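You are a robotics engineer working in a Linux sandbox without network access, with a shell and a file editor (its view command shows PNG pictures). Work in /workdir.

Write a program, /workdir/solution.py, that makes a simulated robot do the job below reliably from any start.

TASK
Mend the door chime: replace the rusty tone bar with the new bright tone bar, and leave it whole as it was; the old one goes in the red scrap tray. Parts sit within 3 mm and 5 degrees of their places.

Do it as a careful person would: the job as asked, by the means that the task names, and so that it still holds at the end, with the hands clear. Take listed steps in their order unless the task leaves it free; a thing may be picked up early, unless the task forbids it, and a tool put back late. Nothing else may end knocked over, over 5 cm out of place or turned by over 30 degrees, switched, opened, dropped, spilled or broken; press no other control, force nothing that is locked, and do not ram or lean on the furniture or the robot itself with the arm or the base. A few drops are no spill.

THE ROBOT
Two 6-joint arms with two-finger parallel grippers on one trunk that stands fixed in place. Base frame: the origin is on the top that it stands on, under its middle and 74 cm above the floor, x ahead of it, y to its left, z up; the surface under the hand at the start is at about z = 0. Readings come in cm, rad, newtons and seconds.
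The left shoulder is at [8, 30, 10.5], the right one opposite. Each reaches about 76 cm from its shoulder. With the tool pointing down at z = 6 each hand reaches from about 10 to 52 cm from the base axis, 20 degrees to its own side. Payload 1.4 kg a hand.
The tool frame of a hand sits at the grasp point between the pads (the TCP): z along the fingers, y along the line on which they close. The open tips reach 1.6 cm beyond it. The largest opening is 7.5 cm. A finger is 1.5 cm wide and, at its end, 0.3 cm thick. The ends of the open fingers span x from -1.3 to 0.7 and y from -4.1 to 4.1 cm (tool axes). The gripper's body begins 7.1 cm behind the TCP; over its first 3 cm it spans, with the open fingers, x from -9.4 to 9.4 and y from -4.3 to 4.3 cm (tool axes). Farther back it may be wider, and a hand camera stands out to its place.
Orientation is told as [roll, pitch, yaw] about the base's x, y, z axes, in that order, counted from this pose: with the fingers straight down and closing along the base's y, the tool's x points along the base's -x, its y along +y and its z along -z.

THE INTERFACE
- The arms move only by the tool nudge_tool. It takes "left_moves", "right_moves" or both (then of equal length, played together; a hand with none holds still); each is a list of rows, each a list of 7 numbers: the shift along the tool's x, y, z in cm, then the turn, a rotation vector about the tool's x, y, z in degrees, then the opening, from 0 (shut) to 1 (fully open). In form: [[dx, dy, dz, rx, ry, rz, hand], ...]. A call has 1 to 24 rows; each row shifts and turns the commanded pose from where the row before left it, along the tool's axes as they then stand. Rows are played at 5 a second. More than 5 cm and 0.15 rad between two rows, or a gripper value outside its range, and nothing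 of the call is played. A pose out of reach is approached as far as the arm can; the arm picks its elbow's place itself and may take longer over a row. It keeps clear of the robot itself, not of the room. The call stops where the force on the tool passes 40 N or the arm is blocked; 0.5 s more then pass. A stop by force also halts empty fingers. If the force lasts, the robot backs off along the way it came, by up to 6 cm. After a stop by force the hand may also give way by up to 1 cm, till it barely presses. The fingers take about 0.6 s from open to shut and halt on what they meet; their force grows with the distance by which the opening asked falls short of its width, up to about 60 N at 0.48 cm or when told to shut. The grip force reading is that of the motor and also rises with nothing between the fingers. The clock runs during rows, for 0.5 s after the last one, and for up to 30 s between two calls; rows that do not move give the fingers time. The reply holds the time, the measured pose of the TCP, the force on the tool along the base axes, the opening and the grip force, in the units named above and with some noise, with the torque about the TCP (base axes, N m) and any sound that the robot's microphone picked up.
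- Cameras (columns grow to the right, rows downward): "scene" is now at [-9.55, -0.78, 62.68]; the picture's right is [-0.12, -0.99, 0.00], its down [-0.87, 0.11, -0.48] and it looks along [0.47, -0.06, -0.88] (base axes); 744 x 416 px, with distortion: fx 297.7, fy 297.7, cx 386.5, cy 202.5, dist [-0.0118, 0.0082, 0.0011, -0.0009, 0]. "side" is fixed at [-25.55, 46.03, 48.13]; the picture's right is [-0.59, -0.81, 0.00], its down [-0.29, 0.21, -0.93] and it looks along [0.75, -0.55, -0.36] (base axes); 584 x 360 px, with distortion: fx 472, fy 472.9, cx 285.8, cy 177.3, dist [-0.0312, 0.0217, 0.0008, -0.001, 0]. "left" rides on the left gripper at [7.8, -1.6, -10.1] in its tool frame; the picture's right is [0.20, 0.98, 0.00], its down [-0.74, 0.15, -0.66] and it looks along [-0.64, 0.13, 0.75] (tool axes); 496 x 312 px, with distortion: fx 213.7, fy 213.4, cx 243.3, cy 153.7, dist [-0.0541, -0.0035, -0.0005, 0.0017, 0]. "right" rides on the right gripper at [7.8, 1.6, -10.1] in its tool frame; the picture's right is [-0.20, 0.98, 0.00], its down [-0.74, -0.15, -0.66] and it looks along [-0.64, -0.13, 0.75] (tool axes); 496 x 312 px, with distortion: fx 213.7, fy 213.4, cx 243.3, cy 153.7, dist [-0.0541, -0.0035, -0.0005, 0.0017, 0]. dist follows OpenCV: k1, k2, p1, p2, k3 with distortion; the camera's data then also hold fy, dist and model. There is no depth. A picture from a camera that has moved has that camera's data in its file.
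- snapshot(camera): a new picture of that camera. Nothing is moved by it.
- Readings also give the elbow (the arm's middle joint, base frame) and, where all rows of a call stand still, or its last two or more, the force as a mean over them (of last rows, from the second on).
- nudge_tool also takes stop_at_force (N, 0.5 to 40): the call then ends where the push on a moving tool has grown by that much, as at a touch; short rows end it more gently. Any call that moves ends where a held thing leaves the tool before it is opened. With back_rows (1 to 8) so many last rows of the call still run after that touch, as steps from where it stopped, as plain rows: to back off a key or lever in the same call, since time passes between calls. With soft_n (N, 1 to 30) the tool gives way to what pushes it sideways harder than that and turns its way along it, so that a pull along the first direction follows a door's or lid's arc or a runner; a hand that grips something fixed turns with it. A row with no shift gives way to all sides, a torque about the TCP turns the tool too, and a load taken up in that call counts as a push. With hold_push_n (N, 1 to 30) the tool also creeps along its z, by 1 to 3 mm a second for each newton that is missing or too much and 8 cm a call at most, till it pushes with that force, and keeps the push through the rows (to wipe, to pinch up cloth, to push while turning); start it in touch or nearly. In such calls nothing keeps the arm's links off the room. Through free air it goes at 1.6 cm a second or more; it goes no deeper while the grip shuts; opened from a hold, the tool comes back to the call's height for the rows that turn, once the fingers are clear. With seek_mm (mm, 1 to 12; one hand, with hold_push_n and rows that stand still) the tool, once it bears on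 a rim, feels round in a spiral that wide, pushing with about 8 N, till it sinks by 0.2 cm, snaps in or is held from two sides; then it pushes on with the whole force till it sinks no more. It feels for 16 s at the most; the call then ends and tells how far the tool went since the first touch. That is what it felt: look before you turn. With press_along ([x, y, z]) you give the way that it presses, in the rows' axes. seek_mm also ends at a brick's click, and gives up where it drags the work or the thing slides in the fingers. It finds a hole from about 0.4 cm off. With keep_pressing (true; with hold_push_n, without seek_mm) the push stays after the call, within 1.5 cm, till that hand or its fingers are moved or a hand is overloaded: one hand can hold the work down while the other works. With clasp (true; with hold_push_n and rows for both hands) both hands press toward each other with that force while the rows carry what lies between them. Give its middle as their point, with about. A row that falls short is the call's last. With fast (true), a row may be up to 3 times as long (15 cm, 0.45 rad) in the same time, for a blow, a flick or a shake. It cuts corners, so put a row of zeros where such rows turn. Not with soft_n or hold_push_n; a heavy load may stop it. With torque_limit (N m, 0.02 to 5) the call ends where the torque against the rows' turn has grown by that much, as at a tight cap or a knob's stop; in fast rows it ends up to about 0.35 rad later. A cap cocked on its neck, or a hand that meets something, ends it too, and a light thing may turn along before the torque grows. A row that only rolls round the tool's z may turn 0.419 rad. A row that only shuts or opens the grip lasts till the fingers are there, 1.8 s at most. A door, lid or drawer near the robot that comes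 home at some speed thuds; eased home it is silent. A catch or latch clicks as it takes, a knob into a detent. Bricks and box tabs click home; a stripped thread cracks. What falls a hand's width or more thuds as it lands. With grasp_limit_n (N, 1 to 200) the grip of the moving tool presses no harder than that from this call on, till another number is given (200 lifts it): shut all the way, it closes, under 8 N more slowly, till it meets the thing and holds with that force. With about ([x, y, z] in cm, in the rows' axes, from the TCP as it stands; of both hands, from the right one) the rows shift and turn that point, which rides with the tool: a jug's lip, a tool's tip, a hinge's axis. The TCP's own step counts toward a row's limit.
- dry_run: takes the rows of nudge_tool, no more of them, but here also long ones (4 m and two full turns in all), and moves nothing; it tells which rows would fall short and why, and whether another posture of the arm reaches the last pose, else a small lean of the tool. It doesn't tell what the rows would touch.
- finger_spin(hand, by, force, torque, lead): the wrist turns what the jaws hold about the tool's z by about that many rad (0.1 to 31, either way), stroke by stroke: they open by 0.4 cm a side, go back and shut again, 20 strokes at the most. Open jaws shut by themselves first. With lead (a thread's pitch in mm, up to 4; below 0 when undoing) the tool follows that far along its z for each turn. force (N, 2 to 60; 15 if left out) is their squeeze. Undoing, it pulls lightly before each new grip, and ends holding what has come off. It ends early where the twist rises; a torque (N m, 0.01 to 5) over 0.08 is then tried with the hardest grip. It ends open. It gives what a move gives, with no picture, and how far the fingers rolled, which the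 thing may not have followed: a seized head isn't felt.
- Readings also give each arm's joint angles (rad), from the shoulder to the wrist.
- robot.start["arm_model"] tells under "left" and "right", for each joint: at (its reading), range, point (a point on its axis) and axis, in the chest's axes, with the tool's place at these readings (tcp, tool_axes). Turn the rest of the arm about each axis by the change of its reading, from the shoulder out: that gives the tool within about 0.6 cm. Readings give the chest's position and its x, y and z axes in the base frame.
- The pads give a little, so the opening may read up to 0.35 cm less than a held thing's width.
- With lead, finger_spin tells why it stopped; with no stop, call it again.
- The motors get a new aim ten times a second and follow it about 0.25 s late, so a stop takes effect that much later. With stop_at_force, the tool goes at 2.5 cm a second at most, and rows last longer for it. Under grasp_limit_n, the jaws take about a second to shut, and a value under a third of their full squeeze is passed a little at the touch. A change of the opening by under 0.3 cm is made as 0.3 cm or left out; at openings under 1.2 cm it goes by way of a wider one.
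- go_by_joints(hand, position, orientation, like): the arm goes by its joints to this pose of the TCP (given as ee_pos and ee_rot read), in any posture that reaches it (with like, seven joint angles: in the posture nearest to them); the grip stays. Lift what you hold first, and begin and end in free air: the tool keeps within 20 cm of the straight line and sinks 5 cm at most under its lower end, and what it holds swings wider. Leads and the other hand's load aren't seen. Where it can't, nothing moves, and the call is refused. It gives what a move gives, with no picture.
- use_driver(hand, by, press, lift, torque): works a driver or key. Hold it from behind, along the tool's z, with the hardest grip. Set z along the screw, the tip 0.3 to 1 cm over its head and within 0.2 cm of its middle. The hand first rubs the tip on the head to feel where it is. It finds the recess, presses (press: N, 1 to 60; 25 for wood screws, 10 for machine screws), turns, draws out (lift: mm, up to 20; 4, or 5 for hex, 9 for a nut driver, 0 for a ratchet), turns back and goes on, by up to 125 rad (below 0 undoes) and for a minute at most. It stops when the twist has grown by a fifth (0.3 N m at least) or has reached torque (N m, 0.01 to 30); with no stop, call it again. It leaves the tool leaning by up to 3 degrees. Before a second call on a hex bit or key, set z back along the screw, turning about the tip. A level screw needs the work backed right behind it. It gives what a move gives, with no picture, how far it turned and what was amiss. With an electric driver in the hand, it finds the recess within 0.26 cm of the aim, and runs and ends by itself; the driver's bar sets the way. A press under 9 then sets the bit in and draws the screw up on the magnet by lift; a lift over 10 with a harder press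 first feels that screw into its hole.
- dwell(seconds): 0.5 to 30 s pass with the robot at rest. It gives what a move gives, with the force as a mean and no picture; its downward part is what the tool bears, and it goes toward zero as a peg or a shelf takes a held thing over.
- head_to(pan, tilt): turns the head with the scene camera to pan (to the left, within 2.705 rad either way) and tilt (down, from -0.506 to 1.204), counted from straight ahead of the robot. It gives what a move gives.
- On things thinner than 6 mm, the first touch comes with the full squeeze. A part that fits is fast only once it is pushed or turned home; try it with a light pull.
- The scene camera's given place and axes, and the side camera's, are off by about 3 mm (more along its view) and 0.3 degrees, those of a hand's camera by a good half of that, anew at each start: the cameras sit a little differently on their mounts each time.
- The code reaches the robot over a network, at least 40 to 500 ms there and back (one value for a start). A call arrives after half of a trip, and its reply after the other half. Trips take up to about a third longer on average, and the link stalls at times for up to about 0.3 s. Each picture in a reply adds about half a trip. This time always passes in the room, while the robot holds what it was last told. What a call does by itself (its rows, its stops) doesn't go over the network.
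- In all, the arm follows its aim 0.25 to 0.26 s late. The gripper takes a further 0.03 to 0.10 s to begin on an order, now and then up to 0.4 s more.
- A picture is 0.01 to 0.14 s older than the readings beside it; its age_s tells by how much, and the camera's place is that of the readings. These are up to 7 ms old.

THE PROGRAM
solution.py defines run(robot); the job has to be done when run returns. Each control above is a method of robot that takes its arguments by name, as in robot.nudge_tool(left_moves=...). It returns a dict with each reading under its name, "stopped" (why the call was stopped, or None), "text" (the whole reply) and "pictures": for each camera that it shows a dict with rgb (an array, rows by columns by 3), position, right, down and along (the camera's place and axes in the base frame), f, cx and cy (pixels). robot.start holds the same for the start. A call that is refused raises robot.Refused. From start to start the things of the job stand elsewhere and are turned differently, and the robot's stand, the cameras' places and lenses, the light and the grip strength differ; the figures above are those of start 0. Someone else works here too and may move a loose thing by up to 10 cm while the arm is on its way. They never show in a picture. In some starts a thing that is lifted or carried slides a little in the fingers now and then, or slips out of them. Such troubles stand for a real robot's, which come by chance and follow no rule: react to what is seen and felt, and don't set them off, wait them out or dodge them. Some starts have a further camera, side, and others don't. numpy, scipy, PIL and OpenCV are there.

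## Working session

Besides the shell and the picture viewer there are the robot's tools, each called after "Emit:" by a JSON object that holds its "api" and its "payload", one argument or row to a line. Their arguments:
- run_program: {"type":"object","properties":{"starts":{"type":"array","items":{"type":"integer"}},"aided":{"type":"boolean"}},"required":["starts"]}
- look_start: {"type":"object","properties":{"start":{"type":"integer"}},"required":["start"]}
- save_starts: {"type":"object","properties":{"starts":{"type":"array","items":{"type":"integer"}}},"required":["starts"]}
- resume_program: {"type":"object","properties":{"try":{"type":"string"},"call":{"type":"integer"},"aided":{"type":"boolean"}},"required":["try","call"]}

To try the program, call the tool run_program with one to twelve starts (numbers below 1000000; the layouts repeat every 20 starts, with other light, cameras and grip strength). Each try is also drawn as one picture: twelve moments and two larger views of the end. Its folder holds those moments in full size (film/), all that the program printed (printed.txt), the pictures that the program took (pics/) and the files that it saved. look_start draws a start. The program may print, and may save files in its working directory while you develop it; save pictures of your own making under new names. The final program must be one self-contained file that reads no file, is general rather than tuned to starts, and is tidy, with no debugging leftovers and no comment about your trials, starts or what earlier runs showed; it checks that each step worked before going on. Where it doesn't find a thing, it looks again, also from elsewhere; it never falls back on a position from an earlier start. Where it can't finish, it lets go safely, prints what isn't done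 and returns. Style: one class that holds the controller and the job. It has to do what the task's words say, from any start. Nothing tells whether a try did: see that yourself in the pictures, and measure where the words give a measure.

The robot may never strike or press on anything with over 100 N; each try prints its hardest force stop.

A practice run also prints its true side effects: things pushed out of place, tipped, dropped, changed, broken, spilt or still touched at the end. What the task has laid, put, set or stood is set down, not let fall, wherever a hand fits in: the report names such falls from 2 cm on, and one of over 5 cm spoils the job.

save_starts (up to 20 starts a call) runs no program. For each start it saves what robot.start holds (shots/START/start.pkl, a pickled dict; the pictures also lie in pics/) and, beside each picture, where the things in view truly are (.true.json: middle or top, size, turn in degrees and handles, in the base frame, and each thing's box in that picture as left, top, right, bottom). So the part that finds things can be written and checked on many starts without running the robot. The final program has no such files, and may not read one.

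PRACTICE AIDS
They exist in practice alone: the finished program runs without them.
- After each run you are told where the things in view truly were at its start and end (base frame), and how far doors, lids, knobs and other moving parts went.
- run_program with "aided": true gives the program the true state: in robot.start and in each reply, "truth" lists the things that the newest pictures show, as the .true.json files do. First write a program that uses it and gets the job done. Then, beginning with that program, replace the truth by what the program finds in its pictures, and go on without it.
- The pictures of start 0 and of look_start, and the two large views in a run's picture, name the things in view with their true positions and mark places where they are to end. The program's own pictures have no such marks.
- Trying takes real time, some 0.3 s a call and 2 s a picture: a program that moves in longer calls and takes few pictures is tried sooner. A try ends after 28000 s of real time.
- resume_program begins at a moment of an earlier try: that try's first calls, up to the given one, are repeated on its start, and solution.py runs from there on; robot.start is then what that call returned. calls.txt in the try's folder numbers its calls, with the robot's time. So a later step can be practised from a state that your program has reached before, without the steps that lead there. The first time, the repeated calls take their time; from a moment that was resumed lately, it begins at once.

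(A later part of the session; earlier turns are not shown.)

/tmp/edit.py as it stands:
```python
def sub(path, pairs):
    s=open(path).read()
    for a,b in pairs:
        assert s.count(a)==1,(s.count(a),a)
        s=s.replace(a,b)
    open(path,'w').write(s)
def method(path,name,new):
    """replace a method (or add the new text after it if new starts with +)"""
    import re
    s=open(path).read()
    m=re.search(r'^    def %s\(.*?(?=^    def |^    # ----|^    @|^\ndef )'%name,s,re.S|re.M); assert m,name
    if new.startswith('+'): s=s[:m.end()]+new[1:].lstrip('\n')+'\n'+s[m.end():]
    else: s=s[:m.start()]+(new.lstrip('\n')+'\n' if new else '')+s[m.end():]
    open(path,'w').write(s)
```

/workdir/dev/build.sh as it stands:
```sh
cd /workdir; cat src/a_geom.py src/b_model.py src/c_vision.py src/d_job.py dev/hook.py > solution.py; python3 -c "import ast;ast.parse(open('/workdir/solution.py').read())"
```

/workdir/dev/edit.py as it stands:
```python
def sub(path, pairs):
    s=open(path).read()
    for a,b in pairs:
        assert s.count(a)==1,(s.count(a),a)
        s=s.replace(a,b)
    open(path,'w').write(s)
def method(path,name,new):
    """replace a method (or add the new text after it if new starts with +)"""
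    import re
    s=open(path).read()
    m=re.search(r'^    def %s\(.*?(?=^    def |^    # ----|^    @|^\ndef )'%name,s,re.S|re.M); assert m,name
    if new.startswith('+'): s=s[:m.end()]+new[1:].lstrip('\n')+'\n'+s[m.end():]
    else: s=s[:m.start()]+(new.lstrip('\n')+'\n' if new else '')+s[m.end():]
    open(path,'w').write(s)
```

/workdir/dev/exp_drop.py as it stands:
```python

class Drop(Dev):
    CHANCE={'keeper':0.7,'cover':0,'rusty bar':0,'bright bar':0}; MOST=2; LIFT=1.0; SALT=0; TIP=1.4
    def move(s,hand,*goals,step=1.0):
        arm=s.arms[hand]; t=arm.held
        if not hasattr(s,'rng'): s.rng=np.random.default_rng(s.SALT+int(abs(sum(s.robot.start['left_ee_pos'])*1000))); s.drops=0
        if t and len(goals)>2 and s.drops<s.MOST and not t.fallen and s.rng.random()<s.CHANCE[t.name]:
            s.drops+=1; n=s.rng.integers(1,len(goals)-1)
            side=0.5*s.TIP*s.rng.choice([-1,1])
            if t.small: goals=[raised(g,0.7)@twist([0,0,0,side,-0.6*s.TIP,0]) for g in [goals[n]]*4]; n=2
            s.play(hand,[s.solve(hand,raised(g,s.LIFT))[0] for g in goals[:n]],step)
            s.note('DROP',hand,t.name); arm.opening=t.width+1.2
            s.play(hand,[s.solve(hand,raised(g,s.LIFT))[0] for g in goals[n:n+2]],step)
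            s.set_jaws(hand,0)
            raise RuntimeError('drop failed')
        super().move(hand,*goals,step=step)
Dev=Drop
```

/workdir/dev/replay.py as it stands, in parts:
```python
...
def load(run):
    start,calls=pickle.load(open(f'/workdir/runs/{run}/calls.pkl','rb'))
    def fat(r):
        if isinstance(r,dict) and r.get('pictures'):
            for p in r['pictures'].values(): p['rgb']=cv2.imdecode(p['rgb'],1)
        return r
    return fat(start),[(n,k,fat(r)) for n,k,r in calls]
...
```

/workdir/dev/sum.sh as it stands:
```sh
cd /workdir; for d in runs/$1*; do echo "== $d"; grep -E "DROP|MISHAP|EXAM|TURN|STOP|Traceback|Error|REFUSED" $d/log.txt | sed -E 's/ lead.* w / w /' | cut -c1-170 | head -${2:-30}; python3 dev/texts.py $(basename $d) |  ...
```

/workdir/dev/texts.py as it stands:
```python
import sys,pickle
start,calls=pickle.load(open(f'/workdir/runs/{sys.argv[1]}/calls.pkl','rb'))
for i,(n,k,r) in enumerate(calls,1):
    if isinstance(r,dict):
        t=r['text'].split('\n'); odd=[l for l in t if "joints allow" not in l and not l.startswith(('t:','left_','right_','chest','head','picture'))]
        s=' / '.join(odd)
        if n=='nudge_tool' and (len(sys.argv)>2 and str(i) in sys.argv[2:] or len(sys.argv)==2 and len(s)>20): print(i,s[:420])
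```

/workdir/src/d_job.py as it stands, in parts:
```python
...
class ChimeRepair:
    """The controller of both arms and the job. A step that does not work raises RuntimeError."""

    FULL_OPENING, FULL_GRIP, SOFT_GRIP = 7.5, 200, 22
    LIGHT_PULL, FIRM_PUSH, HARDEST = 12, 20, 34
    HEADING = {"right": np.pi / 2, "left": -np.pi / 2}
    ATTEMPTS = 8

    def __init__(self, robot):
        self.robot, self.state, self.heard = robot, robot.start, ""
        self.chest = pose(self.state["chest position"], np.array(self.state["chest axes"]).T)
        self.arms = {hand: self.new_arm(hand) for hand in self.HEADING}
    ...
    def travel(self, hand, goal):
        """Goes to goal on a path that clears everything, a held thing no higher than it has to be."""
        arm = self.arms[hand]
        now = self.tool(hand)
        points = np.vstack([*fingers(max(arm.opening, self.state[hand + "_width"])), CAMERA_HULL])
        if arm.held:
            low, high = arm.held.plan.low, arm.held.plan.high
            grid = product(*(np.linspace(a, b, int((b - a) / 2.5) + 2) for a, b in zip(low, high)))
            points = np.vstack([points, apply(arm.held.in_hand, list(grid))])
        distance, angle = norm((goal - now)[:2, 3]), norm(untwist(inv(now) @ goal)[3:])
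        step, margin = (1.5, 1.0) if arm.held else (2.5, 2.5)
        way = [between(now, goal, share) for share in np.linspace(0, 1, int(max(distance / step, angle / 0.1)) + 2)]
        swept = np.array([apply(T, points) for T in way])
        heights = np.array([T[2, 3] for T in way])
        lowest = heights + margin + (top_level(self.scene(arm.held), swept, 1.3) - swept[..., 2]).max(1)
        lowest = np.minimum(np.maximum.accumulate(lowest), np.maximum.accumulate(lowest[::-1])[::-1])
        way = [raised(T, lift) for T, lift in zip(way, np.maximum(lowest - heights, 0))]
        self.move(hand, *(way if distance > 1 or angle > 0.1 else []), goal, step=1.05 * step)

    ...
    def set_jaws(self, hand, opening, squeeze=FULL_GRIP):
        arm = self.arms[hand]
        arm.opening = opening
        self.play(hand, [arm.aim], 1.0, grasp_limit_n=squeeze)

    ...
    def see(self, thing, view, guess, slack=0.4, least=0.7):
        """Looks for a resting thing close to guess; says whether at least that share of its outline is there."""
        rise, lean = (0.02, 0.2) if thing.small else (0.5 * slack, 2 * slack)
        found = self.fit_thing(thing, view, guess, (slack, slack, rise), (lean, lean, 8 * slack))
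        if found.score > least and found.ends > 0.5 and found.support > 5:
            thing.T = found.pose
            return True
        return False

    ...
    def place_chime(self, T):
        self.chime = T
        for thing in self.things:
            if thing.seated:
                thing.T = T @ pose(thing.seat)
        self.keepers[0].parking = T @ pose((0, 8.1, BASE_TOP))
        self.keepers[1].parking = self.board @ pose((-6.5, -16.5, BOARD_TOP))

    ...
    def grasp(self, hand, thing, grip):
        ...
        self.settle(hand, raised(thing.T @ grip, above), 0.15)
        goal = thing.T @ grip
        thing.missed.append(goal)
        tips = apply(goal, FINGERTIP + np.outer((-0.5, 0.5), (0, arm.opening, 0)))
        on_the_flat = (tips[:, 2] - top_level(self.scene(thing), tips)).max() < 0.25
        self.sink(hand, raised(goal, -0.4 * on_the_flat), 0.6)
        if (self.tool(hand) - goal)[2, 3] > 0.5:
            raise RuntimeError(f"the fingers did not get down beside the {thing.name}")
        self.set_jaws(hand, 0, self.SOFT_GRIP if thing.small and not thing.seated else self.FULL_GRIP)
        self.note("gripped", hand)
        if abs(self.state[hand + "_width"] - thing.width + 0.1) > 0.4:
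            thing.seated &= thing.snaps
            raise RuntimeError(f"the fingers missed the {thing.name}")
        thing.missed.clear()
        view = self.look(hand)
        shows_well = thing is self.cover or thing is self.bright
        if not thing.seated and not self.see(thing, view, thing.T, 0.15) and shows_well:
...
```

```bash
cd /workdir; python3 - <<'E'
import sys; sys.path.insert(0,'dev')
from edit import *
sub('src/d_job.py',[
('found.score > least and found.ends > 0.5 and','found.score > least and found.ends > 0.7 * least and'),
('FULL_OPENING, FULL_GRIP, SOFT_GRIP = 7.5, 200, 22','FULL_OPENING, FULL_GRIP, SOFT_GRIP, TOUCH = 7.5, 200, 22, 6'),
('''        self.set_jaws(hand, 0, self.SOFT_GRIP if''','''        if thing.seated:
            self.set_jaws(hand, 0, self.TOUCH)
        self.set_jaws(hand, 0, self.SOFT_GRIP if'''),
])
E
sh dev/build.sh
```

```text
(no output)
```

Emit:
{"api": "run_program", "payload": {
  "starts": [20,26,28]
}}

```text
start 20: the program ran to its end; ended at 299 s after 280 calls; force stops 0; side effects: none; picture: runs/022_start20/film.png
truly, at the start (base frame, cm): bright tone bar middle [36.9, -38.5, 2.2], turned -90.0 degrees; chime cover middle [39.4, -13.0, 4.8], turned -90.0 degrees; red scrap tray top [37.4, 13.0, 1.5], turned -90.0 degrees; chime test plate middle [39.4, -13.0, 3.1], turned -90.0 degrees; red scrap tray middle [37.4, 13.0, 2.7], turned -90.0 degrees; chime repair board middle [43.4, -13.0, 1.0], turned -90.0 degrees; door chime leaflet middle [67.9, -13.4, 13.3], turned -88.0 degrees; orange crew t-shirt middle [49.1, -61.1, 4.6], its own corners (two of the hem, then the upper outer ends) [[53.4, -51.3, 0.2], [51.5, -54.5, 0.2], [45.1, -51.5, 3.1], [46.5, -51.6, 0.4]],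 the middle of its top edge [47.0, -67.0, 7.9], 12% lying open
truly, at the end (base frame, cm): brass tone bar middle [43.4, -13.0, 3.8], turned -90.0 degrees; bright tone bar middle [35.3, -13.0, 3.8], turned -90.0 degrees; rubber keeper middle [43.4, -9.0, 4.7], turned -90.0 degrees; rubber keeper middle [35.4, -9.0, 4.7], turned -94.0 degrees; rubber keeper middle [35.4, -17.0, 4.7], turned -92.0 degrees; chime cover middle [39.4, -13.0, 4.8], turned -89.0 degrees; rusty tone bar middle [37.2, 12.9, 1.8], turned -90.0 degrees; red scrap tray top [37.4, 13.0, 1.5], turned -90.0 degrees; orange crew t-shirt middle [49.1, -61.1, 4.6], its own corners (two of the hem, then the upper outer ends) [[53.4, -51.3, 0.2], [51.5, -54.5, 0.2], [45.1, -51.5, 3.1], [46.5, -51.6, 0.4]], the middle of its top edge [47.0, -67.0, 7.9], 12% lying open; red scrap tray middle [37.4, 13.0, 2.7], turned -90.0 degrees; chime test plate middle [39.4, -13.0, 3.1], turned -90.0 degrees; chime repair board middle [43.4, -13.0, 1.0], turned -90.0 degrees
The chime is mended.

start 26: the program ran to its end; ended at 335 s after 293 calls; force stops 0; side effects: none; picture: runs/022_start26/film.png
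truly, at the start (base frame, cm): bright tone bar middle [31.9, -38.5, 2.2], turned -90.0 degrees; chime cover middle [34.4, -13.0, 4.8], turned -90.0 degrees; red scrap tray top [32.4, 13.0, 1.5], turned -90.0 degrees; chime test plate middle [34.4, -13.0, 3.1], turned -90.0 degrees; chime repair board middle [38.4, -13.0, 1.0], turned -90.0 degrees; red scrap tray middle [32.4, 13.0, 2.7], turned -90.0 degrees; door chime leaflet middle [63.0, -12.0, 13.3], turned -92.0 degrees; orange crew t-shirt middle [44.1, -61.1, 4.6], its own corners (two of the hem, then the upper outer ends) [[48.4, -51.3, 0.2], [46.5, -54.5, 0.2], [40.1, -51.5, 3.1], [41.5, -51.6, 0.4]], the middle of its top edge [42.0, -67.0, 7.9], 12% lying open
truly, at the end (base frame, cm): brass tone bar middle [38.4, -13.0, 3.8], turned -90.0 degrees; bright tone bar middle [30.5, -12.9, 3.8], turned -90.0 degrees; rubber keeper middle [38.4, -9.0, 4.7], turned -90.0 degrees; rubber keeper middle [30.4, -9.0, 4.7], turned -94.0 degrees; rubber keeper middle [30.4, -17.0, 4.7], turned -88.0 degrees; chime cover middle [34.4, -13.0, 4.8], turned -90.0 degrees; rusty tone bar middle [32.5, 13.1, 1.8], turned -90.0 degrees; red scrap tray top [32.4, 13.0, 1.5], turned -90.0 degrees; orange crew t-shirt middle [44.1, -61.1, 4.6], its own corners (two of the hem, then the upper outer ends) [[48.4, -51.3, 0.2], [46.5, -54.5, 0.2], [40.1, -51.5, 3.1], [41.5, -51.6, 0.4]], the middle of its top edge [42.0, -67.0, 7.9], 12% lying open; red scrap tray middle [32.4, 13.0, 2.7], turned -90.0 degrees; chime test plate middle [34.4, -13.0, 3.1], turned -90.0 degrees; chime repair board middle [38.4, -13.0, 1.0], turned -90.0 degrees; door chime leaflet middle [63.0, -12.0, 13.3], turned -92.0 degrees
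The right hand met something on its way.
The chime is mended.

start 28: the program ran to its end; ended at 333 s after 296 calls; force stops 0; side effects: none; picture: runs/022_start28/film.png
truly, at the start (base frame, cm): bright tone bar middle [36.9, -28.5, 2.2], turned -90.0 degrees; chime cover middle [39.4, -3.0, 4.8], turned -90.0 degrees; red scrap tray top [37.4, 23.0, 1.5], turned -90.0 degrees; red scrap tray middle [37.4, 23.0, 2.7], turned -90.0 degrees; orange crew t-shirt middle [49.1, -51.1, 4.6], its own corners (two of the hem, then the upper outer ends) [[53.4, -41.3, 0.2], [51.5, -44.5, 0.2], [45.1, -41.5, 3.1], [46.5, -41.6, 0.4]], the middle of its top edge [47.0, -57.0, 7.9], 12% lying open; chime test plate middle [39.4, -3.0, 3.1], turned -90.0 degrees; chime repair board middle [43.4, -3.0, 1.0], turned -90.0 degrees; door chime leaflet middle [67.7, -1.0, 13.3], turned -89.0 degrees
truly, at the end (base frame, cm): bright tone bar middle [35.4, -2.9, 3.8], turned -90.0 degrees; rubber keeper middle [35.4, 1.0, 4.7], turned -96.0 degrees; chime cover middle [39.4, -3.0, 4.8], turned -90.0 degrees; rusty tone bar middle [37.5, 22.7, 1.8], turned -90.0 degrees; red scrap tray top [37.4, 23.0, 1.5], turned -90.0 degrees; orange crew t-shirt middle [49.1, -51.1, 4.6], its own corners (two of the hem, then the upper outer ends) [[53.4, -41.3, 0.2], [51.5, -44.5, 0.2], [45.1, -41.5, 3.1], [46.5, -41.6, 0.4]], the middle of its top edge [47.0, -57.0, 7.9], 12% lying open; red scrap tray middle [37.4, 23.0, 2.7], turned -90.0 degrees; chime test plate middle [39.4, -3.0, 3.1], turned -90.0 degrees; chime repair board middle [43.4, -3.0, 1.0], turned -90.0 degrees
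The chime is mended.
```

```bash
cd /workdir; n=$(grep MISHAP runs/022_start26/log.txt | awk '{print $1}'); awk -v n=$n '$1>=n-22 && $1<=n+14' runs/022_start26/log.txt | grep -v " see \| look " | cut -c1-190; grep -h gripped runs/022_*/log.txt | cut -c1-110 | head -8
```

```text
216 246.7 push r tip [-4.00 4.00 4.24] lead [-0.07 0.07 -1.28] F [-1.0 0.2 7.3] w 1.51 thing [-3.97 4.08 3.69][0.9 -0.7 -0.2] 7.3 0.9
217 247.9 push r tip [-4.04 4.10 4.21] lead [-0.05 0.01 -1.94] F [-0.4 1.4 11.5] w 1.51 thing [-4.01 4.17 3.65][0.9 -0.8 -0.2] 11.5 1.2
218 249.2 push r tip [-4.03 4.09 4.16] lead [-0.07 0.01 -2.59] F [-1.5 1.2 17.9] w 1.51 thing [-4.00 4.16 3.60][1.1 -1.0 -0.2] 17.9 0.1
219   HEARD snap
219 250.2 push r tip [-4.01 4.06 4.08] lead [-0.09 0.03 -2.99] F [-1.6 -0.4 16.0] w 1.51 thing [-3.98 4.14 3.52][1.3 -1.1 -0.2] 16.0 -0.1
222 253.8 move r tip [-4.06 3.81 7.05] lead [0.06 0.19 0.20] F [-1.0 0.1 -0.5] w 2.72 off [-0.04 -0.21 -0.22]
224 256.5 move r tip [-17.51 6.48 8.31] lead [-0.14 0.16 -0.02] F [0.3 0.5 0.3] w 5.22 off [0.23 -0.25 0.02]
226 258.4 move r tip [-17.65 6.61 6.37] lead [-0.06 0.14 -0.14] F [0.4 -2.0 -1.3] w 5.22 off [0.07 -0.14 0.17]
228 260.2 settled r tip [-17.69 6.63 6.30] lead [-0.11 0.24 -0.10] F [0.0 0.8 -0.6] w 4.72 off [0.06 -0.11 0.11]
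229 261.3 sink r tip [-17.76 6.80 5.79] lead [-0.08 0.16 -0.17] F [-0.2 -1.2 0.0] w 4.72 off [-0.01 0.05 1.16]
230 262.3 sink r tip [-17.77 6.85 5.29] lead [-0.05 0.09 -0.26] F [-0.4 0.2 0.2] w 4.72 off [-0.03 0.10 0.66]
231 263.3 sink r tip [-17.79 6.72 4.76] lead [-0.02 0.14 -0.26] F [-0.1 -0.3 0.7] w 4.72 off [-0.04 -0.02 0.13]
232 264.1 sink r tip [-17.72 6.68 4.57] lead [-0.05 0.19 -0.22] F [-0.3 0.6 1.1] w 4.72 off [0.02 -0.06 -0.06]
233 265.1 gripped r tip [-17.73 6.68 4.55] lead [-0.04 0.19 -0.20] F [-0.1 0.1 0.1] w 3.56 
235 270.1 move r tip [-8.47 2.51 11.88] lead [8.08 -2.44 -4.01] F [-11.0 8.1 21.0] w 3.56 thing [-9.70 3.22 7.77][7.9 17.0 -4.8] off [-8.00 2.34 3.85]
236 272.7 MISHAP the right hand met something on its way
237 276.0 move r tip [-16.52 5.95 5.32] lead [-1.20 0.66 -0.24] F [1.3 0.5 2.6] w 3.56 thing [-16.31 5.92 0.98][-1.2 -2.8 -0.2] off [1.20 -0.66 0.27]
239 277.4 sink r tip [-16.56 5.98 5.28] lead [-1.40 0.89 -0.58] F [2.9 -1.7 9.6] w 3.56 thing [-16.34 6.01 0.40][0.1 -2.3 0.0] off [1.20 -0.70 1.39]
240 278.5 sink r tip [-16.92 6.25 5.22] lead [-1.37 0.94 -0.92] F [3.2 -3.1 12.0] w 3.56 thing [-16.70 6.31 0.33][0.3 -2.2 0.6] off [0.85 -0.43 1.32]
241 279.5 sink r tip [-17.34 6.59 5.11] lead [-1.26 0.92 -1.22] F [4.0 -2.2 13.2] w 3.56 thing [-17.13 6.67 0.22][0.5 -2.2 0.9] off [0.42 -0.10 1.22]
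244 283.1 move r tip [-16.68 6.20 7.13] lead [-0.43 0.15 0.71] F [-0.1 -0.3 -1.4] w 4.75 off [0.42 -0.15 -0.71]
247 286.1 move r tip [-16.28 6.07 10.72] lead [-0.38 0.14 0.47] F [-0.1 -0.3 0.0] w 5.85 off [0.46 -0.22 -0.42]
248 287.3 move r tip [-16.62 6.38 8.10] lead [-0.49 0.09 0.20] F [-0.5 0.6 1.7] w 5.15 off [0.49 -0.08 -0.19]
250 289.1 move r tip [-16.52 6.26 5.98] lead [-0.55 0.18 0.26] F [-0.2 0.5 0.5] w 5.15 off [0.60 -0.20 -0.23]
 13  20.9 gripped r tip [0.03 -0.05 6.40] lead [-0.04 0.04 0.18] F [-0.8 -1.1 -0.2] w 3.56 
 37  48.5 gripped r tip [-4.03 4.04 4.22] lead [-0.04 -0.06 -0.03] F [0.1 0.0 0.2] w 1.48 
 80 101.9 gripped r tip [-4.06 -3.97 4.30] lead [-0.05 -0.07 -0.07] F [-0.6 0.4 1.2] w 1.48 
107 129.8 gripped r tip [-4.02 0.06 3.30] lead [-0.08 -0.03 -0.06] F [-0.5 -0.2 1.5] w 2.08 
133 159.6 gripped r tip [-2.64 -25.53 1.60] lead [-0.08 -0.02 -0.12] F [-0.1 -0.1 1.0] w 2.11 
167 192.4 gripped r tip [-6.53 -16.40 1.41] lead [-0.06 -0.05 0.02] F [1.2 -0.6 0.2] w 1.38 
213 232.4 gripped r tip [0.01 8.27 2.80] lead [0.04 -0.03 -0.06] F [-0.4 0.1 0.0] w 1.38 
251 267.2 gripped r tip [-17.95 6.77 4.64] lead [-0.10 -0.06 -0.22] F [0.5 1.2 2.5] w 3.54 
```

```bash
cd /workdir; awk '$1>=233 && $1<=246' runs/022_start26/log.txt | grep " see \| look " | cut -c1-190; python3 - <<'E'
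import pickle,numpy as np
st,calls=pickle.load(open('runs/022_start26/calls.pkl','rb'))
n,k,r=calls[234]; print(np.round(k['right_moves'],2)); print(r['text'][-700:])
E
CUR=1 python3 dev/replay.py 022_start26 234 238 2>&1 | tail -3
```

```text
234 265.1 look right sc 0.90 sup 78 x [0.02 -0.05 -0.06][0.0 -0.1 -0.0] g [0.9 0.9 0.9]
234 265.1 see cover sc 0.98 sup 317 at [-17.76 6.78 0.14][0.1 0.3 0.0] x [0.01 0.03 0.01][0.1 0.1 -0.1]
238 276.0 look right sc 0.98 sup 84 x [-0.05 0.07 0.03][-0.2 -0.1 -0.1] g [0.9 0.9 0.9]
238 276.0 see cover sc 1.00 sup 317 at [-16.17 6.00 0.47][0.2 -2.5 0.0] x [0.03 0.01 -0.54][1.3 0.6 0.3]
245 283.1 look right sc 0.91 sup 91 x [0.11 -0.12 -0.06][0.1 0.0 0.1] g [0.9 0.9 0.9]
245 283.1 see cover sc 1.00 sup 337 at [-17.17 6.49 0.13][0.1 0.3 0.6] x [-0.12 0.04 0.13][0.1 0.3 0.2]
[[ 0.09  0.   -1.13 -0.23 -0.2   0.19  0.  ]
 [ 0.17 -0.66 -0.65  0.01 -0.04  0.    0.  ]
 [ 0.17 -0.66 -0.65  0.01 -0.04  0.    0.  ]
 [ 0.19 -0.67 -0.4   0.01 -0.04  0.    0.  ]
 [ 0.19 -0.67 -0.4   0.01 -0.04  0.    0.  ]
 [ 0.39 -1.35 -0.7   0.02 -0.09  0.    0.  ]
 [ 0.09 -0.62 -1.44  0.01 -0.04 -0.    0.  ]
 [ 0.09 -0.62 -1.44  0.01 -0.04 -0.    0.  ]
 [ 0.45 -1.38 -0.1   0.03 -0.08 -0.    0.  ]
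 [ 0.45 -1.39 -0.1   0.04 -0.08 -0.    0.  ]
 [ 0.45 -1.39 -0.1   0.04 -0.08 -0.    0.  ]
 [ 0.45 -1.39 -0.1   0.05 -0.08 -0.    0.  ]
 [ 0.45 -1.39 -0.1   0.05 -0.07 -0.    0.  ]
 [ 0.45 -1.39 -0.11  0.06 -0.07 -0.    0.  ]
 [ 0.46 -1.39 -0.1   0.06 -0.07 -0.    0.  ]
 [ 0.46 -1.39 -0.1   0.06 -0.06 -0.    0.  ]
 [ 0.46 -1.39 -0.1   0.06 -0.06 -0.    0.  ]
 [ 0.14 -0.06  1.34 -0.    0.    0.    0.  ]
 [ 0.14 -0.06  1.34 -0.    0.    0.    0.  ]]
tact_force: [0.5, 0.8, -0.1]
left_torque: [0.0, -0.02, 0.0]
left_width: 0.0
left_finger_force: 39.2
left_joint angles: [-0.415, 0.079, 0.0, 1.679, 1.511, 1.372, -1.979]
left_elbow: [9.72, 31.59, 36.81]
right_ee_pos: [26.22, -10.8, 13.42]
right_ee_rot: [0.358, -0.209, 1.391]
right_contact_force: [-11.0, 8.1, 21.0]
right_torque: [0.0, 0.05, -0.42]
right_width: 3.56
right_finger_force: 50.7
right_joint angles: [0.634, 0.23, 0.0, 1.552, 1.468, 1.173, -0.817]
right_elbow: [12.49, -25.21, 36.2]
right joints allow a turn about the tool's z of: [3.142, -1.047]
chest position: [0.01, 0.0, 10.5]
chest axes: [[1.0, 0.0, 0.0002], [0.0, 1.0, -0.0001], [-0.0002, 0.0001, 1.0]]
head pan, tilt: [0.01, 0.799]
The right hand met something on its way.
```

View /tmp/a.png

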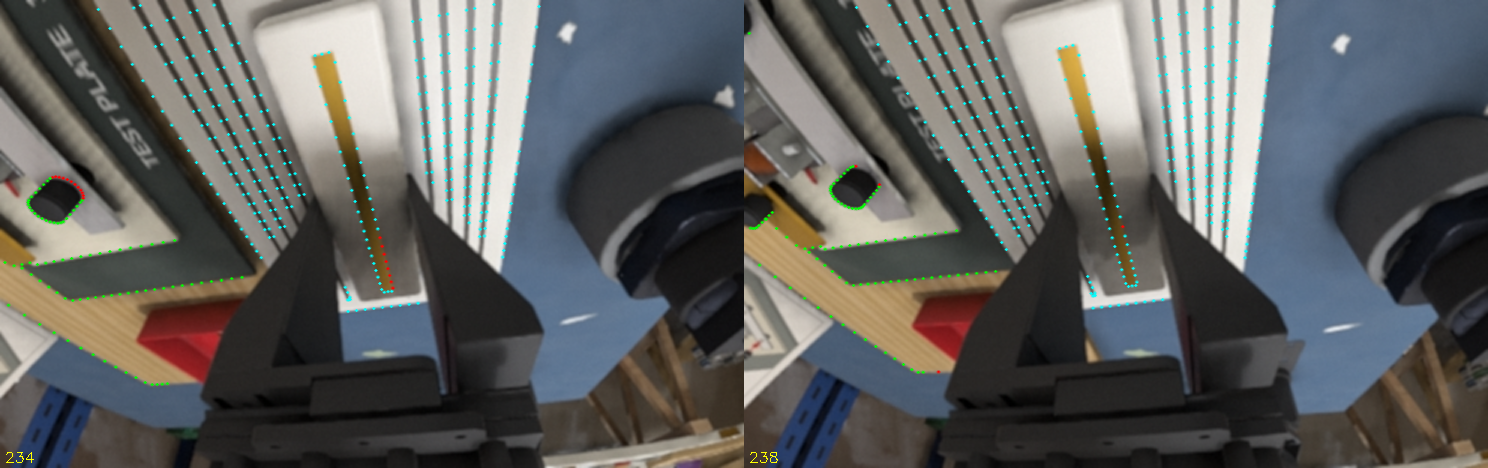

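```bash
cd /workdir; python3 - <<'E'
import sys; sys.path.insert(0,'dev')
from edit import *
sub('src/d_job.py',[
('(1.5, 1.0) if arm.held else (2.5, 2.5)','(1.5, 2.1) if arm.held else (2.5, 2.5)'),
])
E
cat > dev/exp.sh <<'E'
# usage: exp.sh keeper cover rusty bright MOST SALT TIP
cd /workdir; sh dev/build.sh
sed -E "s/CHANCE=\{.*/CHANCE={'keeper':$1,'cover':$2,'rusty bar':$3,'bright bar':$4}; MOST=$5; LIFT=0.0; SALT=$6; TIP=${7:-0}/" dev/exp_drop.py >> solution.py
E
sh dev/exp.sh 0 0.6 0.7 0.7 4 1 0; tail -16 solution.py | head -4
```

```text
class Drop(Dev):
    CHANCE={'keeper':0,'cover':0.6,'rusty bar':0.7,'bright bar':0.7}; MOST=4; LIFT=0.0; SALT=1; TIP=0
    def move(s,hand,*goals,step=1.0):
        arm=s.arms[hand]; t=arm.held
```

Emit:
{"api": "run_program", "payload": {
  "starts": [20,27,28]
}}

```text
start 20: the program ran to its end; ended at 461 s after 398 calls; force stops 0; side effects: none; picture: runs/023_start20/film.png
truly, at the start (base frame, cm): bright tone bar middle [36.9, -38.5, 2.2], turned -90.0 degrees; chime cover middle [39.4, -13.0, 4.8], turned -90.0 degrees; red scrap tray top [37.4, 13.0, 1.5], turned -90.0 degrees; chime test plate middle [39.4, -13.0, 3.1], turned -90.0 degrees; red scrap tray middle [37.4, 13.0, 2.7], turned -90.0 degrees; chime repair board middle [43.4, -13.0, 1.0], turned -90.0 degrees; door chime leaflet middle [67.9, -13.4, 13.3], turned -88.0 degrees; orange crew t-shirt middle [49.1, -61.1, 4.6], its own corners (two of the hem, then the upper outer ends) [[53.4, -51.3, 0.2], [51.5, -54.5, 0.2], [45.1, -51.5, 3.1], [46.5, -51.6, 0.4]], the middle of its top edge [47.0, -67.0, 7.9], 12% lying open
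truly, at the end (base frame, cm): brass tone bar middle [43.4, -13.0, 3.8], turned -90.0 degrees; bright tone bar middle [35.4, -13.0, 3.8], turned -90.0 degrees; rubber keeper middle [43.4, -9.0, 4.7], turned -90.0 degrees; rubber keeper middle [43.4, -17.0, 4.7], turned -90.0 degrees; rubber keeper middle [35.4, -9.0, 4.7], turned -92.0 degrees; chime cover middle [39.4, -13.0, 4.8], turned -90.0 degrees; rusty tone bar middle [37.3, 12.9, 1.8], turned -90.0 degrees; red scrap tray top [37.4, 13.0, 1.5], turned -90.0 degrees; orange crew t-shirt middle [49.1, -61.1, 4.6], its own corners (two of the hem, then the upper outer ends) [[53.4, -51.3, 0.2], [51.5, -54.5, 0.2], [45.1, -51.5, 3.1], [46.5, -51.6, 0.4]], the middle of its top edge [47.0, -67.0, 7.9], 12% lying open; red scrap tray middle [37.4, 13.0, 2.7], turned -90.0 degrees; chime test plate middle [39.4, -13.0, 3.1], turned -90.0 degrees; chime repair board middle [43.4, -13.0, 1.0], turned -90.0 degrees
The cover slipped out of the fingers.
The cover slipped out of the fingers.
The rusty bar slipped out of the fingers.
The fingers did not get down beside the rusty bar.
The rusty bar slipped out of the fingers.
The rusty bar slipped out of the fingers.
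The bright bar slipped out of the fingers.
The chime is mended.

start 27: the program ran to its end; ended at 422 s after 385 calls; force stops 0; side effects: none; picture: runs/023_start27/film.png
truly, at the start (base frame, cm): bright tone bar middle [31.9, -43.5, 2.2], turned -90.0 degrees; chime cover middle [34.4, -18.0, 4.8], turned -90.0 degrees; red scrap tray top [32.4, 8.0, 1.5], turned -90.0 degrees; chime test plate middle [34.4, -18.0, 3.1], turned -90.0 degrees; chime repair board middle [38.4, -18.0, 1.0], turned -90.0 degrees; red scrap tray middle [32.4, 8.0, 2.7], turned -90.0 degrees; door chime leaflet middle [63.4, -18.8, 13.3], turned -90.0 degrees; orange crew t-shirt middle [44.1, -66.1, 4.6], its own corners (two of the hem, then the upper outer ends) [[48.4, -56.3, 0.2], [46.5, -59.5, 0.2], [40.1, -56.5, 3.1], [41.5, -56.6, 0.4]], the middle of its top edge [42.0, -72.0, 7.9], 12% lying open; load center board middle [40.0, -18.0, -24.1], turned -90.0 degrees
truly, at the end (base frame, cm): brass tone bar middle [38.4, -18.0, 3.8], turned -90.0 degrees; bright tone bar middle [30.4, -18.0, 3.8], turned -90.0 degrees; rubber keeper middle [38.4, -14.0, 4.7], turned -90.0 degrees; rubber keeper middle [38.4, -22.0, 4.7], turned -90.0 degrees; rubber keeper middle [30.4, -22.0, 4.7], turned -85.0 degrees; chime cover middle [34.4, -18.0, 4.8], turned -90.0 degrees; rusty tone bar middle [32.6, 8.0, 1.8], turned -89.0 degrees; red scrap tray top [32.5, 8.0, 1.5], turned -89.0 degrees; chime test plate middle [34.4, -18.0, 3.1], turned -90.0 degrees; orange crew t-shirt middle [44.1, -66.1, 4.6], its own corners (two of the hem, then the upper outer ends) [[48.4, -56.3, 0.2], [46.5, -59.5, 0.2], [40.1, -56.5, 3.1], [41.5, -56.6, 0.4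]], the middle of its top edge [42.0, -72.0, 7.9], 12% lying open; chime repair board middle [38.4, -18.0, 1.0], turned -90.0 degrees; red scrap tray middle [32.5, 8.0, 2.7], turned -89.0 degrees; door chime leaflet middle [63.4, -18.8, 13.3], turned -90.0 degrees
The cover slipped out of the fingers.
The rusty bar slipped out of the fingers.
The rusty bar slipped out of the fingers.
The rusty bar slipped out of the fingers.
The chime is mended.

start 28: the program ran to its end; ended at 560 s after 325 calls; force stops 0; side effects: none; picture: runs/023_start28/film.png
truly, at the start (base frame, cm): bright tone bar middle [36.9, -28.5, 2.2], turned -90.0 degrees; chime cover middle [39.4, -3.0, 4.8], turned -90.0 degrees; red scrap tray top [37.4, 23.0, 1.5], turned -90.0 degrees; red scrap tray middle [37.4, 23.0, 2.7], turned -90.0 degrees; orange crew t-shirt middle [49.1, -51.1, 4.6], its own corners (two of the hem, then the upper outer ends) [[53.4, -41.3, 0.2], [51.5, -44.5, 0.2], [45.1, -41.5, 3.1], [46.5, -41.6, 0.4]], the middle of its top edge [47.0, -57.0, 7.9], 12% lying open; chime test plate middle [39.4, -3.0, 3.1], turned -90.0 degrees; chime repair board middle [43.4, -3.0, 1.0], turned -90.0 degrees; door chime leaflet middle [67.7, -1.0, 13.3], turned -89.0 degrees
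truly, at the end (base frame, cm): brass tone bar middle [43.4, -3.0, 3.8], turned -90.0 degrees; bright tone bar middle [36.9, -28.5, 2.2], turned -90.0 degrees; rubber keeper middle [43.4, 1.0, 4.7], turned -90.0 degrees; rubber keeper middle [43.4, -7.0, 4.7], turned -90.0 degrees; rubber keeper middle [39.5, 5.0, 3.4], turned -91.0 degrees; rubber keeper middle [32.9, -19.6, 2.0], turned -90.0 degrees; chime cover middle [21.6, -6.3, 2.8], turned -90.0 degrees; rusty tone bar middle [36.8, 18.5, 3.4], turned -89.0 degrees; red scrap tray top [37.4, 23.0, 1.5], turned -90.0 degrees; orange crew t-shirt middle [49.1, -51.1, 4.6], its own corners (two of the hem, then the upper outer ends) [[53.4, -41.3, 0.2], [51.5, -44.5, 0.2], [45.1, -41.5, 3.1], [46.5, -41.6, 0.4]], the middle of its top edge [47.0, -57.0, 7.9], 12% lying open; red scrap tray middle [37.4, 23.0, 2.7], turned -90.0 degrees; chime test plate middle [39.4, -3.0, 3.1], turned -90.0 degrees; chime repair board middle [43.4, -3.0, 1.0], turned -90.0 degrees
The cover slipped out of the fingers.
The rusty bar slipped out of the fingers.
The rusty bar is nowhere to be seen.
The fingers missed the rusty bar.
The rusty bar is nowhere to be seen.
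No hand can take the rusty bar to its place.
The rusty bar is no longer in its place.
The fingers missed the rusty bar.
The rusty bar slipped out of the fingers.
Not done: put the rusty bar in the tray, put the bright bar on, put a keeper on, put a keeper on, put the cover on.
```

```bash
cd /workdir; sh dev/sum.sh 023 | cut -c1-140; awk '$1>=118 && $1<=200' runs/023_start28/log.txt | grep -v " look \|sink\|settled" | awk '/ see /{ if ($7>0.6) print; next} {print}' | cut -c1-130 | head -70
```

```text
== runs/023_start20
 18   STOP stopped in row 4 (right hand): the held thing left the tool; the commanded pose is now the measured one
 18  25.8 MISHAP the cover slipped out of the fingers
 33  43.5 DROP r tip [-5.50 2.05 11.42] w 3.54 thing [-5.58 1.94 6.92][-0.5 1.1 0.6] cover
 35  45.7 MISHAP the cover slipped out of the fingers
168 207.6 DROP r tip [-3.92 5.62 7.13] w 2.11 thing [-3.92 5.64 7.47][-0.6 1.0 0.0] rusty bar
170 209.9 MISHAP the rusty bar slipped out of the fingers
186 234.3 MISHAP the fingers did not get down beside the rusty bar
203 259.5 DROP r tip [-3.55 18.20 7.31] w 2.08 thing [-4.01 16.24 7.01][-0.4 0.3 -12.6] rusty bar
205 261.5 MISHAP the rusty bar slipped out of the fingers
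220   STOP stopped in row 6 (right hand): the held thing left the tool; the commanded pose is now the measured one
220 278.6 MISHAP the rusty bar slipped out of the fingers
257   STOP stopped in row 8 (right hand): the held thing left the tool; the commanded pose is now the measured one
257 319.4 MISHAP the bright bar slipped out of the fingers
== runs/023_start27
 17  26.9 DROP r tip [-14.14 9.81 10.80] w 3.55 thing [-14.20 9.86 6.44][-0.2 0.7 0.3] cover
 19  29.2 MISHAP the cover slipped out of the fingers
143 183.6 DROP r tip [-4.44 -0.56 6.47] w 2.11 thing [-4.43 -0.48 6.88][-0.7 1.1 0.2] rusty bar
145 185.6 MISHAP the rusty bar slipped out of the fingers
167 209.6 DROP r tip [-3.66 18.58 6.65] w 2.08 thing [-3.67 18.47 6.42][-0.3 0.4 -0.7] rusty bar
169 211.6 MISHAP the rusty bar slipped out of the fingers
184 227.8 DROP r tip [-3.08 22.98 5.33] w 2.08 thing [-3.08 23.09 5.53][-8.0 0.2 0.9] rusty bar
186 229.7 MISHAP the rusty bar slipped out of the fingers
== runs/023_start28
 15  24.0 DROP r tip [-2.83 -0.93 11.30] w 3.56 thing [-2.91 -0.94 6.75][-1.5 1.0 0.2] cover
 17  26.2 MISHAP the cover slipped out of the fingers
129 166.1 DROP l tip [-3.08 20.82 7.59] w 2.11 thing [-3.06 20.78 8.07][0.2 0.5 1.3] rusty bar
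131 168.1 MISHAP the rusty bar slipped out of the fingers
173 264.2 MISHAP the rusty bar is nowhere to be seen
193 297.6 MISHAP the fingers missed the rusty bar
233 388.9 MISHAP the rusty bar is nowhere to be seen
247 419.6 MISHAP no hand can take the rusty bar to its place
271 477.3 MISHAP the rusty bar is no longer in its place
302 528.9 MISHAP the fingers missed the rusty bar
320 551.6 DROP l tip [-2.71 21.86 6.05] w 2.08 thing [-2.71 21.88 6.80][-6.8 -0.2 2.3] rusty bar
322 553.6 MISHAP the rusty bar slipped out of the fingers
124 158.7 gripped l tip [-4.10 0.09 3.17] lead [0.06 -0.03 0.20] F [0.3 0.3 0.0] w 2.11 
126 160.2 pull l tip [-4.17 0.13 3.57] lead [0.15 -0.10 0.47] F [0.5 1.0 -0.5] w 2.11 -1.3 -0.5
127 161.4 pull l tip [-4.10 0.06 4.31] lead [0.12 -0.08 0.43] F [0.0 0.5 -1.0] w 2.11 -0.1 -1.0
128 162.2 move l tip [-4.11 0.06 5.06] lead [0.01 -0.02 0.12] F [0.3 1.5 -1.5] w 2.11 thing [-4.11 0.02 5.54][-0.2 0.0 -0.0] off [
129 166.1 DROP l tip [-3.08 20.82 7.59] lead [0.04 0.05 0.24] F [0.5 -1.0 0.1] w 2.11 thing [-3.06 20.78 8.07][0.2 0.5 1.3] rusty 
131 168.1 MISHAP the rusty bar slipped out of the fingers
133 170.5 move l tip [-2.93 23.81 11.62] lead [0.02 -0.06 0.00] F [-0.4 0.0 -0.9] w 1.09 off [-0.04 0.03 0.00]
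134 172.1 move l tip [-3.03 26.84 14.15] lead [0.11 -0.11 -0.17] F [-0.1 0.1 -1.4] w 7.46 off [-0.14 0.08 0.16]
135 172.1 see rusty bar sc 0.85 sup 35 at [-2.30 22.00 3.96][-7.3 0.1 0.3] x [-0.08 2.20 0.26][-7.3 0.2 0.1]
135 172.1 see rusty bar sc 0.71 sup 29 at [-2.31 18.64 4.42][2.6 0.1 1.7] x [-0.10 -1.21 -0.57][15.1 0.3 1.6]
135 172.1 see rusty bar sc 0.84 sup 36 at [-2.30 22.01 3.94][-7.9 0.4 0.2] x [-0.07 0.18 -0.82][2.3 0.4 -0.0]
135 172.1 see rusty bar sc 0.65 sup 23 at [-2.34 16.90 4.90][34.9 -2.2 5.0] x [-0.13 1.07 -0.26][5.0 -3.4 4.0]
135 172.1 see rusty bar sc 0.83 sup 35 at [-2.32 22.11 4.23][-5.9 0.1 0.2] x [-0.10 -1.69 0.54][-5.9 0.1 0.1]
135 172.1 see rusty bar sc 0.83 sup 35 at [-2.32 22.09 4.18][-6.1 0.1 0.3] x [-0.10 -1.23 0.49][-6.1 0.1 0.1]
135 172.1 see rusty bar sc 0.83 sup 35 at [-2.30 22.05 4.05][-7.2 0.3 0.1] x [-0.08 -1.29 -0.63][2.1 0.3 -0.0]
135 172.1 see rusty bar sc 0.83 sup 34 at [-2.29 22.00 3.92][-8.1 0.5 0.1] x [-0.07 0.66 -0.95][3.1 0.5 -0.1]
135 172.1 see rusty bar sc 0.83 sup 34 at [-2.28 21.96 3.82][-8.7 0.5 0.1] x [-0.06 1.66 -1.18][3.8 0.5 -0.1]
135 172.1 see rusty bar sc 0.84 sup 35 at [-2.30 22.04 4.02][-7.4 0.3 0.1] x [0.14 -0.82 -0.65][1.9 0.3 -0.0]
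136 177.2 move l tip [-7.78 45.84 12.45] lead [-0.00 -0.18 -0.12] F [0.7 -0.5 0.4] w 7.46 off [0.02 0.11 0.06]
137 177.2 see rusty bar sc 1.00 sup 32 at [5.45 0.51 4.88][0.0 43.3 0.3] x [0.20 -0.58 0.05][0.1 13.3 0.2]
137 177.2 see rusty bar sc 1.00 sup 32 at [5.35 -1.34 5.04][0.1 43.3 -0.1] x [0.09 -0.43 0.21][0.1 13.3 -0.3]
138 183.0 move l tip [1.06 32.74 14.05] lead [0.02 -0.00 -0.10] F [-2.0 -0.1 -0.5] w 7.46 off [-0.04 -0.03 0.05]
139 183.0 see rusty bar sc 0.85 sup 27 at [-2.24 19.21 3.35][13.0 0.3 -0.9] x [0.15 -0.26 -0.35][13.0 0.3 -1.0]
139 183.0 see rusty bar sc 0.78 sup 26 at [-2.24 18.67 3.06][14.8 0.5 -1.1] x [0.15 1.25 -0.63][-2.3 0.7 -1.2]
139 183.0 see rusty bar sc 0.89 sup 34 at [-2.20 22.32 3.84][-8.3 -0.0 -0.6] x [0.20 0.87 -1.03][2.9 -0.1 -0.7]
139 183.0 see rusty bar sc 0.86 sup 35 at [-2.16 22.59 4.26][-6.7 0.4 -0.8] x [0.24 -0.85 -0.42][2.7 0.4 -0.9]
139 183.0 see rusty bar sc 0.87 sup 35 at [-2.18 22.46 4.12][-6.7 0.1 -0.7] x [0.01 -0.47 0.42][-6.7 0.2 -0.9]
139 183.0 see rusty bar sc 0.87 sup 34 at [-2.17 22.50 4.13][-7.1 0.1 -0.7] x [0.01 -0.46 -0.54][2.2 0.0 -0.8]
139 183.0 see rusty bar sc 0.89 sup 34 at [-2.21 22.27 3.77][-8.5 -0.1 -0.5] x [-0.03 1.31 -1.10][2.7 -0.2 -0.7]
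139 183.0 see rusty bar sc 0.81 sup 33 at [-2.14 22.75 4.52][-5.4 0.7 -1.0] x [0.05 -2.19 0.83][-5.4 0.7 -1.1]
139 183.0 see rusty bar sc 0.62 sup 22 at [-2.18 18.89 5.26][-16.9 0.1 0.0] x [-0.00 -0.06 0.09][-2.9 0.1 -0.1]
139 183.0 see rusty bar sc 0.62 sup 26 at [-2.20 25.63 3.45][7.6 -0.1 -0.3] x [-0.02 -1.34 -0.24][7.6 -0.2 -0.4]
139 183.0 see rusty bar sc 0.66 sup 23 at [-1.81 16.06 5.05][43.8 0.2 -2.5] x [0.58 0.12 -0.12][13.8 0.8 -2.4]
139 183.0 see rusty bar sc 0.61 sup 20 at [0.22 13.39 4.90][36.1 -0.9 1.3] x [2.60 -0.57 0.27][15.9 -1.1 1.0]
139 183.0 see rusty bar sc 0.67 sup 14 at [-1.95 12.51 3.84][39.1 -2.4 4.1] x [0.43 0.54 -0.42][22.6 -3.0 3.5]
139 183.0 see rusty bar sc 0.70 sup 24 at [-2.16 22.45 4.70][-20.0 0.2 0.5] x [0.25 2.55 -0.31][-7.6 0.3 0.4]
139 183.0 see rusty bar sc 0.62 sup 26 at [-2.21 25.58 3.36][7.3 -0.2 -0.2] x [-0.02 -0.91 -0.34][7.3 -0.2 -0.4]
139 183.0 see rusty bar sc 0.62 sup 26 at [-2.21 25.58 3.36][7.3 -0.2 -0.2] x [-0.02 -0.91 -0.34][7.3 -0.2 -0.4]
139 183.0 see rusty bar sc 0.81 sup 33 at [-2.15 22.67 4.42][-5.7 0.4 -0.9] x [0.04 -1.79 0.73][-5.7 0.4 -1.0]
139 183.0 see rusty bar sc 0.61 sup 24 at [-2.12 22.95 4.82][-7.0 -27.3 0.6] x [0.06 0.48 0.11][-2.1 2.6 -0.1]
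140 188.1 move l tip [-2.01 22.89 7.38] lead [-0.16 -0.21 -0.02] F [0.2 0.1 0.0] w 3.76 off [0.14 0.17 0.01]
141 188.1 see rusty bar sc 0.66 sup 29 at [-2.25 17.64 3.89][-3.4 0.8 1.1] x [-0.12 -0.03 0.20][-3.4 0.8 0.9]
141 188.1 see rusty bar sc 0.96 sup 48 at [-2.37 15.25 5.64][33.9 -0.3 0.7] x [-0.25 -0.45 0.43][7.4 -0.4 0.5]
141 188.1 see rusty bar sc 0.81 sup 41 at [-2.29 20.00 3.60][-7.1 -0.3 0.1] x [-0.16 0.30 -1.40][5.4 -0.3 0.0]
141 188.1 see rusty bar sc 0.96 sup 43 at [-2.13 13.71 4.62][33.9 0.1 0.2] x [-0.01 -0.01 -0.00][13.6 0.0 0.1]
141 188.1 see rusty bar sc 0.94 sup 40 at [-2.31 21.61 3.53][-11.3 0.1 0.1] x [-0.18 -0.08 -1.23][-1.1 0.1 -0.0]
141 188.1 see rusty bar sc 0.94 sup 39 at [-2.32 21.64 3.59][-10.8 0.2 0.1] x [0.04 -0.19 -0.10][-10.8 0.2 0.0]
141 188.1 see rusty bar sc 0.94 sup 40 at [-2.31 21.61 3.54][-11.2 0.1 0.1] x [0.04 -0.25 -1.23][-1.1 0.1 -0.0]
141 188.1 see rusty bar sc 0.78 sup 31 at [-2.31 21.12 3.62][-14.6 -0.3 -0.2] x [0.04 1.26 -1.39][-2.1 -0.3 -0.3]
141 188.1 see rusty bar sc 0.92 sup 38 at [-2.33 21.70 3.68][-10.3 0.1 0.2] x [0.02 -2.14 -0.01][-10.3 0.1 0.1]
141 188.1 see rusty bar sc 0.70 sup 32 at [-2.30 25.61 2.99][-2.3 0.4 -0.0] x [0.07 -0.25 -0.70][-2.3 0.4 -0.1]
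141 188.1 see rusty bar sc 0.96 sup 40 at [-2.65 14.01 4.81][33.8 -0.5 -0.4] x [-0.53 -0.19 0.19][13.6 -0.4 -0.6]
141 188.1 see rusty bar sc 0.95 sup 35 at [-1.56 12.62 3.87][33.8 -1.0 2.1] x [0.55 0.41 -0.37][17.4 -1.3 1.8]
141 188.1 see rusty bar sc 0.83 sup 44 at [-2.68 15.50 5.81][33.8 -0.3 -0.5] x [-0.56 -0.67 0.65][3.8 -0.2 -0.6]
141 188.1 see rusty bar sc 0.70 sup 29 at [-2.40 25.36 3.26][0.2 0.4 2.0] x [-0.04 -0.02 -0.43][0.2 0.4 1.9]
141 188.1 see rusty bar sc 0.70 sup 29 at [-2.40 25.36 3.26][0.2 0.4 2.0] x [-0.04 -0.02 -0.43][0.2 0.4 1.9]
141 188.1 see rusty bar sc 0.93 sup 39 at [-2.32 21.65 3.60][-10.8 0.0 0.2] x [0.03 -1.73 -1.07][-1.5 0.0 0.0]
141 188.1 see rusty bar sc 0.72 sup 27 at [-2.68 26.44 5.05][12.0 -0.0 3.6] x [-0.31 -0.95 0.02][-0.8 -0.4 3.4]
141 188.1 see rusty bar sc 0.94 sup 40 at [-2.31 21.60 3.52][-11.4 0.1 0.1] x [0.04 0.21 -1.36][-0.2 0.1 -0.1]
142 191.7 move l tip [-2.09 22.82 7.31] lead [-0.09 -0.20 -0.04] F [0.8 -0.3 0.2] w 3.76 off [0.07 0.17 0.03]
143 191.7 see rusty bar sc 0.66 sup 36 at [-2.45 22.06 4.30][-5.7 0.3 1.1] x [-0.29 -0.62 -0.12][-0.1 0.0 2.0]
143 191.7 see rusty bar sc 0.68 sup 31 at [-2.29 17.71 4.04][-3.0 0.8 1.1] x [-0.15 0.11 0.35][-3.0 0.8 1.0]
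143 191.7 see rusty bar sc 0.82 sup 8 at [-2.13 15.20 5.63][33.7 0.2 0.1] x [0.00 -0.43 0.41][7.2 0.2 0.1]
143 191.7 see rusty bar sc 0.74 sup 34 at [-2.34 21.50 3.66][-17.4 0.2 -0.8] x [-0.19 1.90 -1.35][-4.9 0.1 -1.0]
143 191.7 see rusty bar sc 0.96 sup 28 at [-2.11 13.66 4.60][33.7 -0.5 0.1] x [0.01 0.02 -0.02][13.4 -0.5 -0.2]
143 191.7 see rusty bar sc 0.96 sup 54 at [-2.31 21.51 3.47][-11.8 -0.1 -0.1] x [-0.17 -0.10 -1.30][-1.6 -0.1 -0.2]
143 191.7 see rusty bar sc 0.96 sup 44 at [-2.33 21.58 3.58][-10.9 -1.0 0.2] x [0.04 -0.18 -0.11][-10.9 -1.0 0.0]
143 191.7 see rusty bar sc 0.96 sup 50 at [-2.32 21.54 3.51][-11.5 -0.2 -0.0] x [0.05 -0.25 -1.25][-1.3 -0.2 -0.1]
143 191.7 see rusty bar sc 0.77 sup 32 at [-2.32 21.07 3.64][-14.3 -0.1 -0.3] x [0.04 1.29 -1.36][-1.8 -0.2 -0.4]
143 191.7 see rusty bar sc 0.95 sup 42 at [-2.34 21.64 3.67][-10.4 -0.9 0.2] x [0.03 -2.13 -0.02][-10.4 -0.9 0.1]
```

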